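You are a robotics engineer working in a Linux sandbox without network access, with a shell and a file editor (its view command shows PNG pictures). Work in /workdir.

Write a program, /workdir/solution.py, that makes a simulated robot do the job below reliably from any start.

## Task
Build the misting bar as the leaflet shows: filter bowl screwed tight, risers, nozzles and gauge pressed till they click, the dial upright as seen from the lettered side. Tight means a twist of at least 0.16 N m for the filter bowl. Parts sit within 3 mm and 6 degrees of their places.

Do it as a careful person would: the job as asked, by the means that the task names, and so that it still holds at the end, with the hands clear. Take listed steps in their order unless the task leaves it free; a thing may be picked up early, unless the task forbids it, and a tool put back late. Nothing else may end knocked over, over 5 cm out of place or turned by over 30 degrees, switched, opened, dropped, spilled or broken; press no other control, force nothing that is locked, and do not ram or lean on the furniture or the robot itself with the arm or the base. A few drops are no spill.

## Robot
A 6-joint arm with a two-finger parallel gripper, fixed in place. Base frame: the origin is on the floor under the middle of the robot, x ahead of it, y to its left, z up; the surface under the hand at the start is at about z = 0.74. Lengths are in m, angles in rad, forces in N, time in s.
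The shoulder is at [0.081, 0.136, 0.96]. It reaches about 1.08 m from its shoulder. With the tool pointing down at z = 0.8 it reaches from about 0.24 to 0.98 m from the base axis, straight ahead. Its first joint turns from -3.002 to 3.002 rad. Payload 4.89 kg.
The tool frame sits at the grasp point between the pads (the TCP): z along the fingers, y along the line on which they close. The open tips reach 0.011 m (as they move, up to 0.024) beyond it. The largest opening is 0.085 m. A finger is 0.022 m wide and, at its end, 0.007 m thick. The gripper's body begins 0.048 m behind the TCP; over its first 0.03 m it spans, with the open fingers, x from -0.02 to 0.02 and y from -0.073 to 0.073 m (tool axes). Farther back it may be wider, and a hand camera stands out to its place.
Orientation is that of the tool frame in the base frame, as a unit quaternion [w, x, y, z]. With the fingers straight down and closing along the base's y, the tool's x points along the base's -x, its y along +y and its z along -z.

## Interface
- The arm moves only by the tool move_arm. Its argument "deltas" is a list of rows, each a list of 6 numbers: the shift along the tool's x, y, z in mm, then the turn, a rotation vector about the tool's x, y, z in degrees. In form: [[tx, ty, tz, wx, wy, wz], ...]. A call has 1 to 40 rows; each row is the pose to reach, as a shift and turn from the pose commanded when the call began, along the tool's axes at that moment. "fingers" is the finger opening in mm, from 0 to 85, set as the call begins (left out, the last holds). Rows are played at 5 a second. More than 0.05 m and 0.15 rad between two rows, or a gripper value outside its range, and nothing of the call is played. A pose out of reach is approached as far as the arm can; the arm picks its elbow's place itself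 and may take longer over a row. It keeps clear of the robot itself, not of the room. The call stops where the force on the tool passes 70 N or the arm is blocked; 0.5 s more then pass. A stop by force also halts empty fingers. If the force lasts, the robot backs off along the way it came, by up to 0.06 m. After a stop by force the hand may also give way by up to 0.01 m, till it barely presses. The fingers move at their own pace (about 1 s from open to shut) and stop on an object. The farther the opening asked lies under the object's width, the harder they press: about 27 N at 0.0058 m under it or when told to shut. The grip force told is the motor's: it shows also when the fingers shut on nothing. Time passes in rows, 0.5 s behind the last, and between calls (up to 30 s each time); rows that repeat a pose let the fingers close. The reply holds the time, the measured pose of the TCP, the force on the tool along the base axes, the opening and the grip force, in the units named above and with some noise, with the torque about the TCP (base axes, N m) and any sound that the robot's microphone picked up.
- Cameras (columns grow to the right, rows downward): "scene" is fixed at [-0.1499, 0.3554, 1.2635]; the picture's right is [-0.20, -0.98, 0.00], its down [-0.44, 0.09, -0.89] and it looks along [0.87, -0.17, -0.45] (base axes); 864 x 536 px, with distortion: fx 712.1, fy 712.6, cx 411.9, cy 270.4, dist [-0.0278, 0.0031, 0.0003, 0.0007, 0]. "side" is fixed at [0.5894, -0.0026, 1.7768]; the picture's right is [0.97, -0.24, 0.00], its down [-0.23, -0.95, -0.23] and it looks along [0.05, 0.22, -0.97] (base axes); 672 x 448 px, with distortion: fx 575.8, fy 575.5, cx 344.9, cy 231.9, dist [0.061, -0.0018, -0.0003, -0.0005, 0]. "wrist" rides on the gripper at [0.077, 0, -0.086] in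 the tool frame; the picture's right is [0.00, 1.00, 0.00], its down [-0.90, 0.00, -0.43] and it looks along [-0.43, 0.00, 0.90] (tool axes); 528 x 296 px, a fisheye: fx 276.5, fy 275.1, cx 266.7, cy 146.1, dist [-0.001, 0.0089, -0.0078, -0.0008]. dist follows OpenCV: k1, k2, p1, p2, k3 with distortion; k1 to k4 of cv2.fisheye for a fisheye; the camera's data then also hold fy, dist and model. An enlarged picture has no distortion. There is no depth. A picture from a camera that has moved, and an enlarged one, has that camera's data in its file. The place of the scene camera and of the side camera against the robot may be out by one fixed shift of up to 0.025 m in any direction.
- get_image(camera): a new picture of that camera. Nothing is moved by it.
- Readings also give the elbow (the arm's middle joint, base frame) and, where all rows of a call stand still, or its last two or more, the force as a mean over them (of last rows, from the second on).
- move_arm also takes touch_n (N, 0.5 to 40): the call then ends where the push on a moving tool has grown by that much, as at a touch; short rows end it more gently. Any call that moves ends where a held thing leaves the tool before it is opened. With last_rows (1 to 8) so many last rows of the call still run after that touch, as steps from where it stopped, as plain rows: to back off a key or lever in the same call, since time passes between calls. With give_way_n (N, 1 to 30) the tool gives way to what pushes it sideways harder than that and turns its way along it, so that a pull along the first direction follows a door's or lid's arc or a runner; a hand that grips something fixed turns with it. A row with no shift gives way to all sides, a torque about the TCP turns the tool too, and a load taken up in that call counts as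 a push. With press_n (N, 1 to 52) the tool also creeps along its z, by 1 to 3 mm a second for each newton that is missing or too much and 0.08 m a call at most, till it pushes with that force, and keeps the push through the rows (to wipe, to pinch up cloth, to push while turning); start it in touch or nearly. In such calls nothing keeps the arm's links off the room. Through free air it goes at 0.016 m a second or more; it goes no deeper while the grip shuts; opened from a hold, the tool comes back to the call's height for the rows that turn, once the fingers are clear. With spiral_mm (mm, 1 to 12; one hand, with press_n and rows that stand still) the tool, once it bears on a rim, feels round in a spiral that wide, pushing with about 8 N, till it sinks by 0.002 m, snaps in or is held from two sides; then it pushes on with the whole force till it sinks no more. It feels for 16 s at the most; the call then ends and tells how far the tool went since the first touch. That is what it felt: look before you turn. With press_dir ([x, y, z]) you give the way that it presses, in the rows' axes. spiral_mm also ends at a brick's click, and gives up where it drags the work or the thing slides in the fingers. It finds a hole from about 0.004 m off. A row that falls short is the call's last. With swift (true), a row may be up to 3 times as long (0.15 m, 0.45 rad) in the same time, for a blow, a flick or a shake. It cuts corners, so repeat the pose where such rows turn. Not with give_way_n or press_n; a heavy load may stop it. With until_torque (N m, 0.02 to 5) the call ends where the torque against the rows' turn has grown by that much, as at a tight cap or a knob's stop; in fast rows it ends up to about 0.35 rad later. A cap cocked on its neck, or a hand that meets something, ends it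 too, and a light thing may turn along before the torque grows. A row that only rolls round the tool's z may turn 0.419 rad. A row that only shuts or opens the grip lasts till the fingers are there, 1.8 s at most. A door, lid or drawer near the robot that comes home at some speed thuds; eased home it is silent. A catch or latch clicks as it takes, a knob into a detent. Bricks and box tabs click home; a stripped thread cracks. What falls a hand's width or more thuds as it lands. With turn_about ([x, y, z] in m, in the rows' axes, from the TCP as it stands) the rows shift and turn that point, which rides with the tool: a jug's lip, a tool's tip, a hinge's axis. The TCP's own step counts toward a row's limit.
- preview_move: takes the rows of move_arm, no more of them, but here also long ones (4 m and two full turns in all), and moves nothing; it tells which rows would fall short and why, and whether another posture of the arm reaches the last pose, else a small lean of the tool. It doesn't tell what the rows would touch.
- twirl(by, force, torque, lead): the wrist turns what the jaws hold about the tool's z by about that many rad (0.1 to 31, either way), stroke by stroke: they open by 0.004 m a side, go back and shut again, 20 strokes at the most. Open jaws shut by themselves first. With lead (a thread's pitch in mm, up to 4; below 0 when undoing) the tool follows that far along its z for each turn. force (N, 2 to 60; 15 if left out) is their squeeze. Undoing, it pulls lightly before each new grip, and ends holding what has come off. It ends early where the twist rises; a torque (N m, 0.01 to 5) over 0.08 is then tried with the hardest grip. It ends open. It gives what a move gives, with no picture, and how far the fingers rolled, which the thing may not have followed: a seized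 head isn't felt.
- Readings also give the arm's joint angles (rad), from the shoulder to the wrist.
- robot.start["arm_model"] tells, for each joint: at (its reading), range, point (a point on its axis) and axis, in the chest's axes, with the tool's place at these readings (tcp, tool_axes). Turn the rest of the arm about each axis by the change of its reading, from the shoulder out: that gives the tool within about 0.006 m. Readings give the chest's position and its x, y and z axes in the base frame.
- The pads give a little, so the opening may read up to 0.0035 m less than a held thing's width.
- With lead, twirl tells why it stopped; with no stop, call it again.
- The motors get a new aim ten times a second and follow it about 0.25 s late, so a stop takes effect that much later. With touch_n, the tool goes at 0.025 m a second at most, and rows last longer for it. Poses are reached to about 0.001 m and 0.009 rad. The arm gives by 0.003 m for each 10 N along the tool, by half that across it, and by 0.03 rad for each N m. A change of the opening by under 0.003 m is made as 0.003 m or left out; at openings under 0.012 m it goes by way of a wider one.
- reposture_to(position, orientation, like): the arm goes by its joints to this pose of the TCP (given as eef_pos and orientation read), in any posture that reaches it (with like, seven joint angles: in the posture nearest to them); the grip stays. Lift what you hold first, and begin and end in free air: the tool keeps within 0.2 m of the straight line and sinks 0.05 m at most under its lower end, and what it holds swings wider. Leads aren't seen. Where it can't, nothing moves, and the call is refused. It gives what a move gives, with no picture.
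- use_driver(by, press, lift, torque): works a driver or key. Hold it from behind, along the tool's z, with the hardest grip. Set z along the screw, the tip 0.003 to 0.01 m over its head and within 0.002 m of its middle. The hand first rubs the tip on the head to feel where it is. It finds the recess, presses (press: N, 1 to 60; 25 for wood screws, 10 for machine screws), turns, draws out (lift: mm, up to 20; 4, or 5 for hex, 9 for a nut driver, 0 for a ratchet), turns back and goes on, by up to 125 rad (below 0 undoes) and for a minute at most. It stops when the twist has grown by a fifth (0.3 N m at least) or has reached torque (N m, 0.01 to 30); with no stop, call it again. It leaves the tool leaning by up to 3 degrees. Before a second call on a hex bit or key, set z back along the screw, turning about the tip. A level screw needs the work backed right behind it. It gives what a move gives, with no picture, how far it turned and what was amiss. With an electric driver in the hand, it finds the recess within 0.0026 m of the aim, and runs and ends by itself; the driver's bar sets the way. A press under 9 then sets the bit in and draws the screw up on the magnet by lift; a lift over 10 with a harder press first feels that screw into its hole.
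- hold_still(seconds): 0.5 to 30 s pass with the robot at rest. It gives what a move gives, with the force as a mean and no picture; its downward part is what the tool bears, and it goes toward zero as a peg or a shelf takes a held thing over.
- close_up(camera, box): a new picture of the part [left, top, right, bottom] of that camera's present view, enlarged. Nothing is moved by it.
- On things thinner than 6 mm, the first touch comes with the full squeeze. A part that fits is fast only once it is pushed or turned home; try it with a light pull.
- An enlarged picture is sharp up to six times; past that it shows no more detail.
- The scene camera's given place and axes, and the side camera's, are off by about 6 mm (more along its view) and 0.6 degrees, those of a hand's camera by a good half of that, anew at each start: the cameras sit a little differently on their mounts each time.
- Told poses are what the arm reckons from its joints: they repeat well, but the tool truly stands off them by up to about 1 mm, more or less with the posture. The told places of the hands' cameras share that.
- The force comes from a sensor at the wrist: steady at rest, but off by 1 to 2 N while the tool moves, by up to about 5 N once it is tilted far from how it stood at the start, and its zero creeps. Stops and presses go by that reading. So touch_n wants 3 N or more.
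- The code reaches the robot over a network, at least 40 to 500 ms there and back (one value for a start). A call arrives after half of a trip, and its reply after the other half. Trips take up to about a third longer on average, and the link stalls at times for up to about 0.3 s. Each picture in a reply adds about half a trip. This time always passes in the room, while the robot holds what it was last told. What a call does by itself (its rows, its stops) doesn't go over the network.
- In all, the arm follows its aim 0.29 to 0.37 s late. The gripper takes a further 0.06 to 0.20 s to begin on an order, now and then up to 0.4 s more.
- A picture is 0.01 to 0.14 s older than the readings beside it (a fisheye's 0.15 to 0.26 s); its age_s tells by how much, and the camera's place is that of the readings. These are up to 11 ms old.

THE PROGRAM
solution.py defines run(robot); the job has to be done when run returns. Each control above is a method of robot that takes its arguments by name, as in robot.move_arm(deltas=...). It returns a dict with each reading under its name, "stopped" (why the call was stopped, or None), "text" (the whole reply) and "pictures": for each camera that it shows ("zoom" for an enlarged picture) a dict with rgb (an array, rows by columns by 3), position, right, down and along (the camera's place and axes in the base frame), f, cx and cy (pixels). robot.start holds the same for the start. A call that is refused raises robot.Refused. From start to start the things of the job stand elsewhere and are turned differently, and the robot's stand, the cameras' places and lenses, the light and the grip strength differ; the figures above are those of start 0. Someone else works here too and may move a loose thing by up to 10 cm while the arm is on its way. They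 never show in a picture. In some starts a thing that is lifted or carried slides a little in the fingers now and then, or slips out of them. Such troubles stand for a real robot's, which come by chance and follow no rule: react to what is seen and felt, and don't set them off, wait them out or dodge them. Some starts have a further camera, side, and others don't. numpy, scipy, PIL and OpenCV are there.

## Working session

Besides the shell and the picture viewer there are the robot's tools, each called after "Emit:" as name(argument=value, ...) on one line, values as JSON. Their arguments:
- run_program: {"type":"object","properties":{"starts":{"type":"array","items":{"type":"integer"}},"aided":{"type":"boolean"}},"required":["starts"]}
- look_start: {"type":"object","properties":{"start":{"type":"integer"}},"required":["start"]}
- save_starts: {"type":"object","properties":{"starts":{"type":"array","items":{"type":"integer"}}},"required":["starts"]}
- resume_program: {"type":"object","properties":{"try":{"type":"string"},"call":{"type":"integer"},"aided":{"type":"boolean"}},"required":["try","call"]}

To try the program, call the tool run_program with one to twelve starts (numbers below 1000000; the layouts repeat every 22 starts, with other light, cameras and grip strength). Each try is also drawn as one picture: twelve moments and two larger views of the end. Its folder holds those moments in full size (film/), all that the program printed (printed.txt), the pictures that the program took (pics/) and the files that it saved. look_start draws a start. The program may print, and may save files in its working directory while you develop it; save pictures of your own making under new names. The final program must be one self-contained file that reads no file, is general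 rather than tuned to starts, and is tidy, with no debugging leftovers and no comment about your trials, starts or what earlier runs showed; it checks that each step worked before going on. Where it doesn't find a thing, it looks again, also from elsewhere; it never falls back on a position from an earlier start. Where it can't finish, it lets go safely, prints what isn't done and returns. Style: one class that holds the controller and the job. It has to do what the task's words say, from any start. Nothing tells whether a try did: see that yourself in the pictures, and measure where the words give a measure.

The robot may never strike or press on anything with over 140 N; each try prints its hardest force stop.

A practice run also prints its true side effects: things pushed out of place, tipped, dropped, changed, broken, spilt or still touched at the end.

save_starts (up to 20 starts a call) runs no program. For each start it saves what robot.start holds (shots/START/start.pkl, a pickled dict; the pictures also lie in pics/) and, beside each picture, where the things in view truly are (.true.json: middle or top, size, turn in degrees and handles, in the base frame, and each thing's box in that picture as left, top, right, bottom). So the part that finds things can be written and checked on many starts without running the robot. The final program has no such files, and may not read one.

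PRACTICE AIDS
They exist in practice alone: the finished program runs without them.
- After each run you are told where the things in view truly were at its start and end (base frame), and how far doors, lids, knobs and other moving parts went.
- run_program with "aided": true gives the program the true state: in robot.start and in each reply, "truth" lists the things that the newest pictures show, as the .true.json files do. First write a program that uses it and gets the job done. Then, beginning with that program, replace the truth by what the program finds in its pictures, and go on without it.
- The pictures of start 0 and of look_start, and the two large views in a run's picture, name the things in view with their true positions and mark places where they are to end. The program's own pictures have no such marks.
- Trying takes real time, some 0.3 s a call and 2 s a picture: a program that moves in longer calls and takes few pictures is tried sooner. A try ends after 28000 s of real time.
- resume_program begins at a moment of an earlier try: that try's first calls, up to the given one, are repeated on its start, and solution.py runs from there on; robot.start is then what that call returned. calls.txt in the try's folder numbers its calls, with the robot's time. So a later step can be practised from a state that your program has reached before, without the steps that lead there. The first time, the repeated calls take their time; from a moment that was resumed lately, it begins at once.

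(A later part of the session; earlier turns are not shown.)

```bash
cd /workdir; cat > /tmp/a.py <<'E'
import pickle, json, numpy as np, cv2
for s in range(26):
    T={}
    seen={}
    for c in ['scene','side','wrist']:
        L=json.load(open(f'shots/{s}/pics/000_{c}.true.json'))['things']
        seen[c]=len(L)
        for t in L:
            T[(t['name'],tuple(t['centre']))]=t
    ms=[t for t in T.values() if 'manifold' in t['name']]
    if not ms:
        print('START',s,seen,[t['name'] for t in T.values()]); continue
    m=ms[0]
    a=np.radians(m['yaw']);R=np.array([[np.cos(a),np.sin(a)],[-np.sin(a),np.cos(a)]])
    print('START',s,'manifold',m['centre'],m['size'],m['yaw'],'n',len(T), 'dist %.2f'%np.hypot(*m['centre'][:2]),seen)
    if s in (1,2,3,4,5,22,23):
      for k,t in sorted(T.items()):
        print('   ',t['name'],np.round(R@(np.array(t['centre'][:2])-m['centre'][:2]),3),t['centre'][2],t['size'],t['yaw'],t['tilt'],t['foot_top_z'],{a:b for a,b in t.items() if a not in('name','centre','size','yaw','tilt','foot_top_z','box')})
for g in range(0,24,6):
    ims=[cv2.imread(f'shots/{s}/pics/000_scene.png') for s in range(g,g+6)]
    cv2.imwrite(f'pics/sc{g}.png',np.vstack([np.hstack(ims[i:i+2]) for i in (0,2,4)]))
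E
python3 /tmp/a.py
```

```text
START 0 manifold [0.751, 0.282, 0.77] [0.365, 0.09, 0.06] -45.0 n 16 dist 0.80 {'scene': 16, 'side': 16, 'wrist': 16}
START 1 {'scene': 16, 'side': 16, 'wrist': 16} ['nozzle strainer', 'nozzle strainer', 'nozzle strainer', 'nozzle strainer', 'filter cartridge', 'blue riser', 'blue mist nozzle', 'red riser', 'red mist nozzle', 'green riser', 'green mist nozzle', 'yellow riser', 'yellow mist nozzle', 'pressure gauge', 'filter bowl', 'air cone']
START 2 {'scene': 16, 'side': 16, 'wrist': 16} ['nozzle strainer', 'nozzle strainer', 'nozzle strainer', 'nozzle strainer', 'filter cartridge', 'blue riser', 'blue mist nozzle', 'red riser', 'red mist nozzle', 'green riser', 'green mist nozzle', 'yellow riser', 'yellow mist nozzle', 'pressure gauge', 'filter bowl', 'pumice jug']
START 3 {'scene': 16, 'side': 16, 'wrist': 16} ['nozzle strainer', 'nozzle strainer', 'nozzle strainer', 'nozzle strainer', 'filter cartridge', 'blue riser', 'blue mist nozzle', 'red riser', 'red mist nozzle', 'green riser', 'green mist nozzle', 'yellow riser', 'yellow mist nozzle', 'pressure gauge', 'filter bowl', 'pumice jug']
START 4 {'scene': 15, 'side': 15, 'wrist': 15} ['nozzle strainer', 'nozzle strainer', 'nozzle strainer', 'nozzle strainer', 'filter cartridge', 'blue riser', 'blue mist nozzle', 'red riser', 'red mist nozzle', 'green riser', 'green mist nozzle', 'yellow riser', 'yellow mist nozzle', 'pressure gauge', 'filter bowl']
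START 5 {'scene': 16, 'side': 16, 'wrist': 16} ['nozzle strainer', 'nozzle strainer', 'nozzle strainer', 'nozzle strainer', 'filter cartridge', 'blue riser', 'blue mist nozzle', 'red riser', 'red mist nozzle', 'green riser', 'green mist nozzle', 'yellow riser', 'yellow mist nozzle', 'pressure gauge', 'filter bowl', 'pumice jug']
START 6 {'scene': 16, 'side': 16, 'wrist': 16} ['nozzle strainer', 'nozzle strainer', 'nozzle strainer', 'nozzle strainer', 'filter cartridge', 'blue riser', 'blue mist nozzle', 'red riser', 'red mist nozzle', 'green riser', 'green mist nozzle', 'yellow riser', 'yellow mist nozzle', 'pressure gauge', 'filter bowl', 'pumice jug']
START 7 {'scene': 15, 'side': 15, 'wrist': 15} ['nozzle strainer', 'nozzle strainer', 'nozzle strainer', 'nozzle strainer', 'filter cartridge', 'blue riser', 'blue mist nozzle', 'red riser', 'red mist nozzle', 'green riser', 'green mist nozzle', 'yellow riser', 'yellow mist nozzle', 'pressure gauge', 'filter bowl']
START 8 manifold [0.58, -0.332, 0.77] [0.365, 0.09, 0.06] -90.0 n 16 dist 0.67 {'scene': 16, 'side': 16, 'wrist': 16}
START 9 {'scene': 15, 'side': 15, 'wrist': 15} ['nozzle strainer', 'nozzle strainer', 'nozzle strainer', 'nozzle strainer', 'filter cartridge', 'blue riser', 'blue mist nozzle', 'red riser', 'red mist nozzle', 'green riser', 'green mist nozzle', 'yellow riser', 'yellow mist nozzle', 'pressure gauge', 'filter bowl']
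START 10 {'scene': 16, 'side': 16, 'wrist': 16} ['nozzle strainer', 'nozzle strainer', 'nozzle strainer', 'nozzle strainer', 'filter cartridge', 'blue riser', 'blue mist nozzle', 'red riser', 'red mist nozzle', 'green riser', 'green mist nozzle', 'yellow riser', 'yellow mist nozzle', 'pressure gauge', 'filter bowl', 'pumice jug']
START 11 {'scene': 16, 'side': 16, 'wrist': 16} ['nozzle strainer', 'nozzle strainer', 'nozzle strainer', 'nozzle strainer', 'filter cartridge', 'blue riser', 'blue mist nozzle', 'red riser', 'red mist nozzle', 'green riser', 'green mist nozzle', 'yellow riser', 'yellow mist nozzle', 'pressure gauge', 'filter bowl', 'pumice jug']
START 12 {'scene': 15, 'side': 15, 'wrist': 15} ['nozzle strainer', 'nozzle strainer', 'nozzle strainer', 'nozzle strainer', 'filter cartridge', 'blue riser', 'blue mist nozzle', 'red riser', 'red mist nozzle', 'green riser', 'green mist nozzle', 'yellow riser', 'yellow mist nozzle', 'pressure gauge', 'filter bowl']
START 13 manifold [0.247, -0.715, 0.77] [0.365, 0.09, 0.06] -135.0 n 16 dist 0.76 {'scene': 16, 'side': 16, 'wrist': 16}
START 14 {'scene': 16, 'side': 16, 'wrist': 16} ['nozzle strainer', 'nozzle strainer', 'nozzle strainer', 'nozzle strainer', 'filter cartridge', 'blue riser', 'blue mist nozzle', 'red riser', 'red mist nozzle', 'green riser', 'green mist nozzle', 'yellow riser', 'yellow mist nozzle', 'pressure gauge', 'filter bowl', 'pumice jug']
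START 15 manifold [0.574, 0.529, 0.77] [0.365, 0.09, 0.06] -45.0 n 16 dist 0.78 {'scene': 16, 'side': 16, 'wrist': 16}
START 16 {'scene': 15, 'side': 15, 'wrist': 15} ['nozzle strainer', 'nozzle strainer', 'nozzle strainer', 'nozzle strainer', 'filter cartridge', 'blue riser', 'blue mist nozzle', 'red riser', 'red mist nozzle', 'green riser', 'green mist nozzle', 'yellow riser', 'yellow mist nozzle', 'pressure gauge', 'filter bowl']
START 17 {'scene': 16, 'side': 16, 'wrist': 16} ['nozzle strainer', 'nozzle strainer', 'nozzle strainer', 'nozzle strainer', 'filter cartridge', 'blue riser', 'blue mist nozzle', 'red riser', 'red mist nozzle', 'green riser', 'green mist nozzle', 'yellow riser', 'yellow mist nozzle', 'pressure gauge', 'filter bowl', 'pumice jug']
START 18 {'scene': 16, 'side': 16, 'wrist': 16} ['nozzle strainer', 'nozzle strainer', 'nozzle strainer', 'nozzle strainer', 'filter cartridge', 'blue riser', 'blue mist nozzle', 'red riser', 'red mist nozzle', 'green riser', 'green mist nozzle', 'yellow riser', 'yellow mist nozzle', 'pressure gauge', 'filter bowl', 'pumice jug']
START 19 {'scene': 16, 'side': 16, 'wrist': 16} ['nozzle strainer', 'nozzle strainer', 'nozzle strainer', 'nozzle strainer', 'filter cartridge', 'blue riser', 'blue mist nozzle', 'red riser', 'red mist nozzle', 'green riser', 'green mist nozzle', 'yellow riser', 'yellow mist nozzle', 'pressure gauge', 'filter bowl', 'pumice jug']
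START 20 {'scene': 15, 'side': 15, 'wrist': 15} ['nozzle strainer', 'nozzle strainer', 'nozzle strainer', 'nozzle strainer', 'filter cartridge', 'blue riser', 'blue mist nozzle', 'red riser', 'red mist nozzle', 'green riser', 'green mist nozzle', 'yellow riser', 'yellow mist nozzle', 'pressure gauge', 'filter bowl']
START 21 manifold [0.388, -0.574, 0.77] [0.365, 0.09, 0.06] -135.0 n 16 dist 0.69 {'scene': 16, 'side': 16, 'wrist': 16}
START 22 {'scene': 16, 'side': 16, 'wrist': 16} ['nozzle strainer', 'nozzle strainer', 'nozzle strainer', 'nozzle strainer', 'filter cartridge', 'blue riser', 'blue mist nozzle', 'red riser', 'red mist nozzle', 'green riser', 'green mist nozzle', 'yellow riser', 'yellow mist nozzle', 'pressure gauge', 'filter bowl', 'pumice jug']
START 23 {'scene': 16, 'side': 16, 'wrist': 16} ['nozzle strainer', 'nozzle strainer', 'nozzle strainer', 'nozzle strainer', 'filter cartridge', 'blue riser', 'blue mist nozzle', 'red riser', 'red mist nozzle', 'green riser', 'green mist nozzle', 'yellow riser', 'yellow mist nozzle', 'pressure gauge', 'filter bowl', 'air cone']
START 24 manifold [0.68, -0.232, 0.77] [0.365, 0.09, 0.06] -90.0 n 16 dist 0.72 {'scene': 16, 'side': 16, 'wrist': 16}
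START 25 manifold [0.388, -0.503, 0.77] [0.365, 0.09, 0.06] -135.0 n 16 dist 0.64 {'scene': 16, 'side': 16, 'wrist': 16}
```

View /workdir/pics/sc0.png

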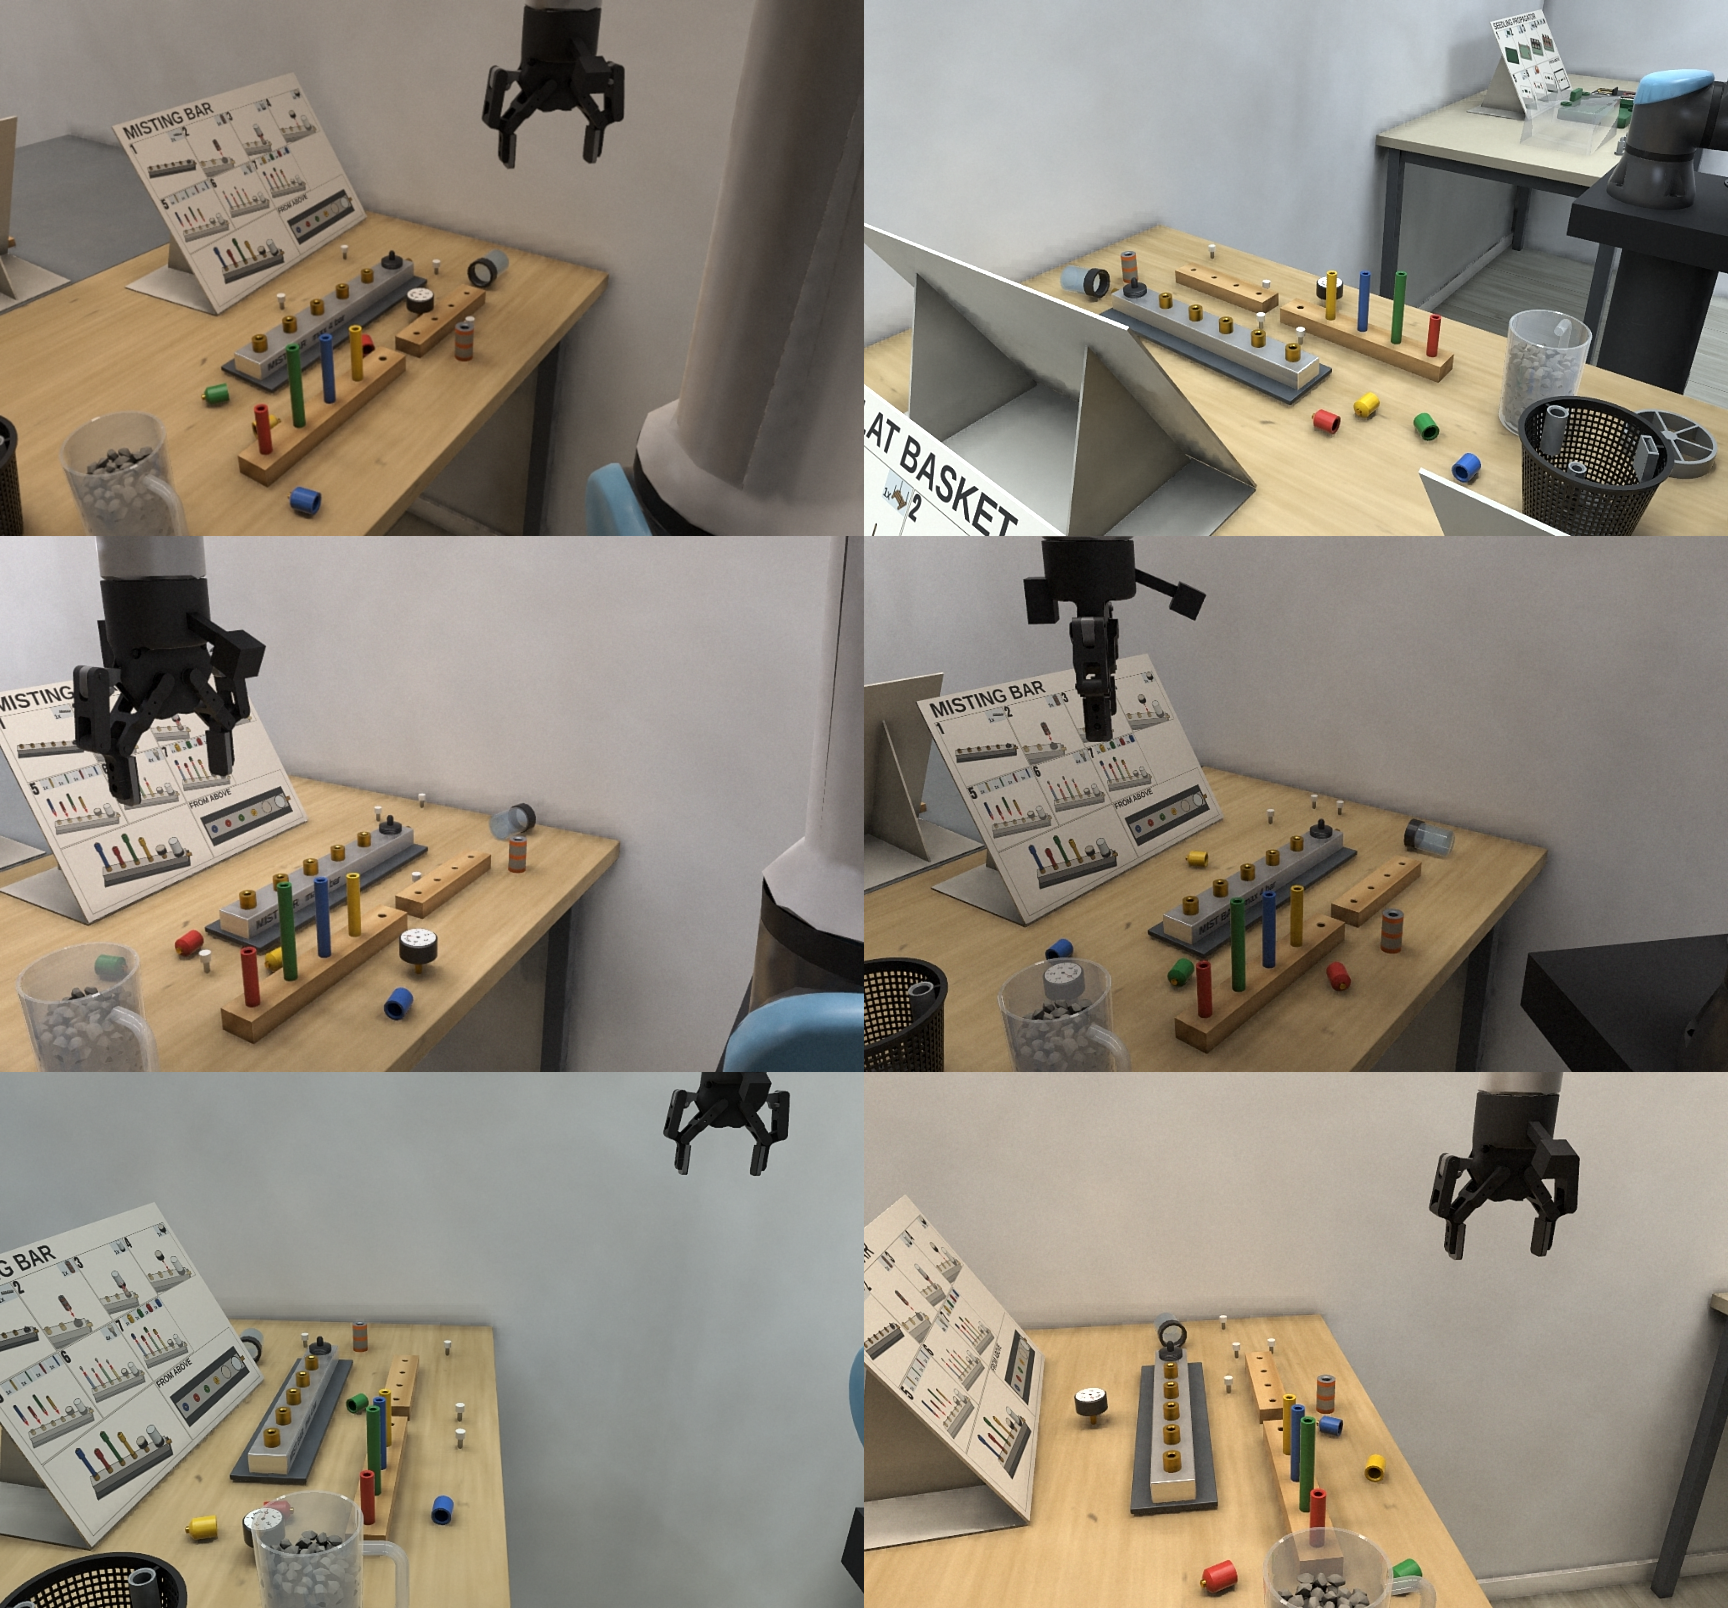

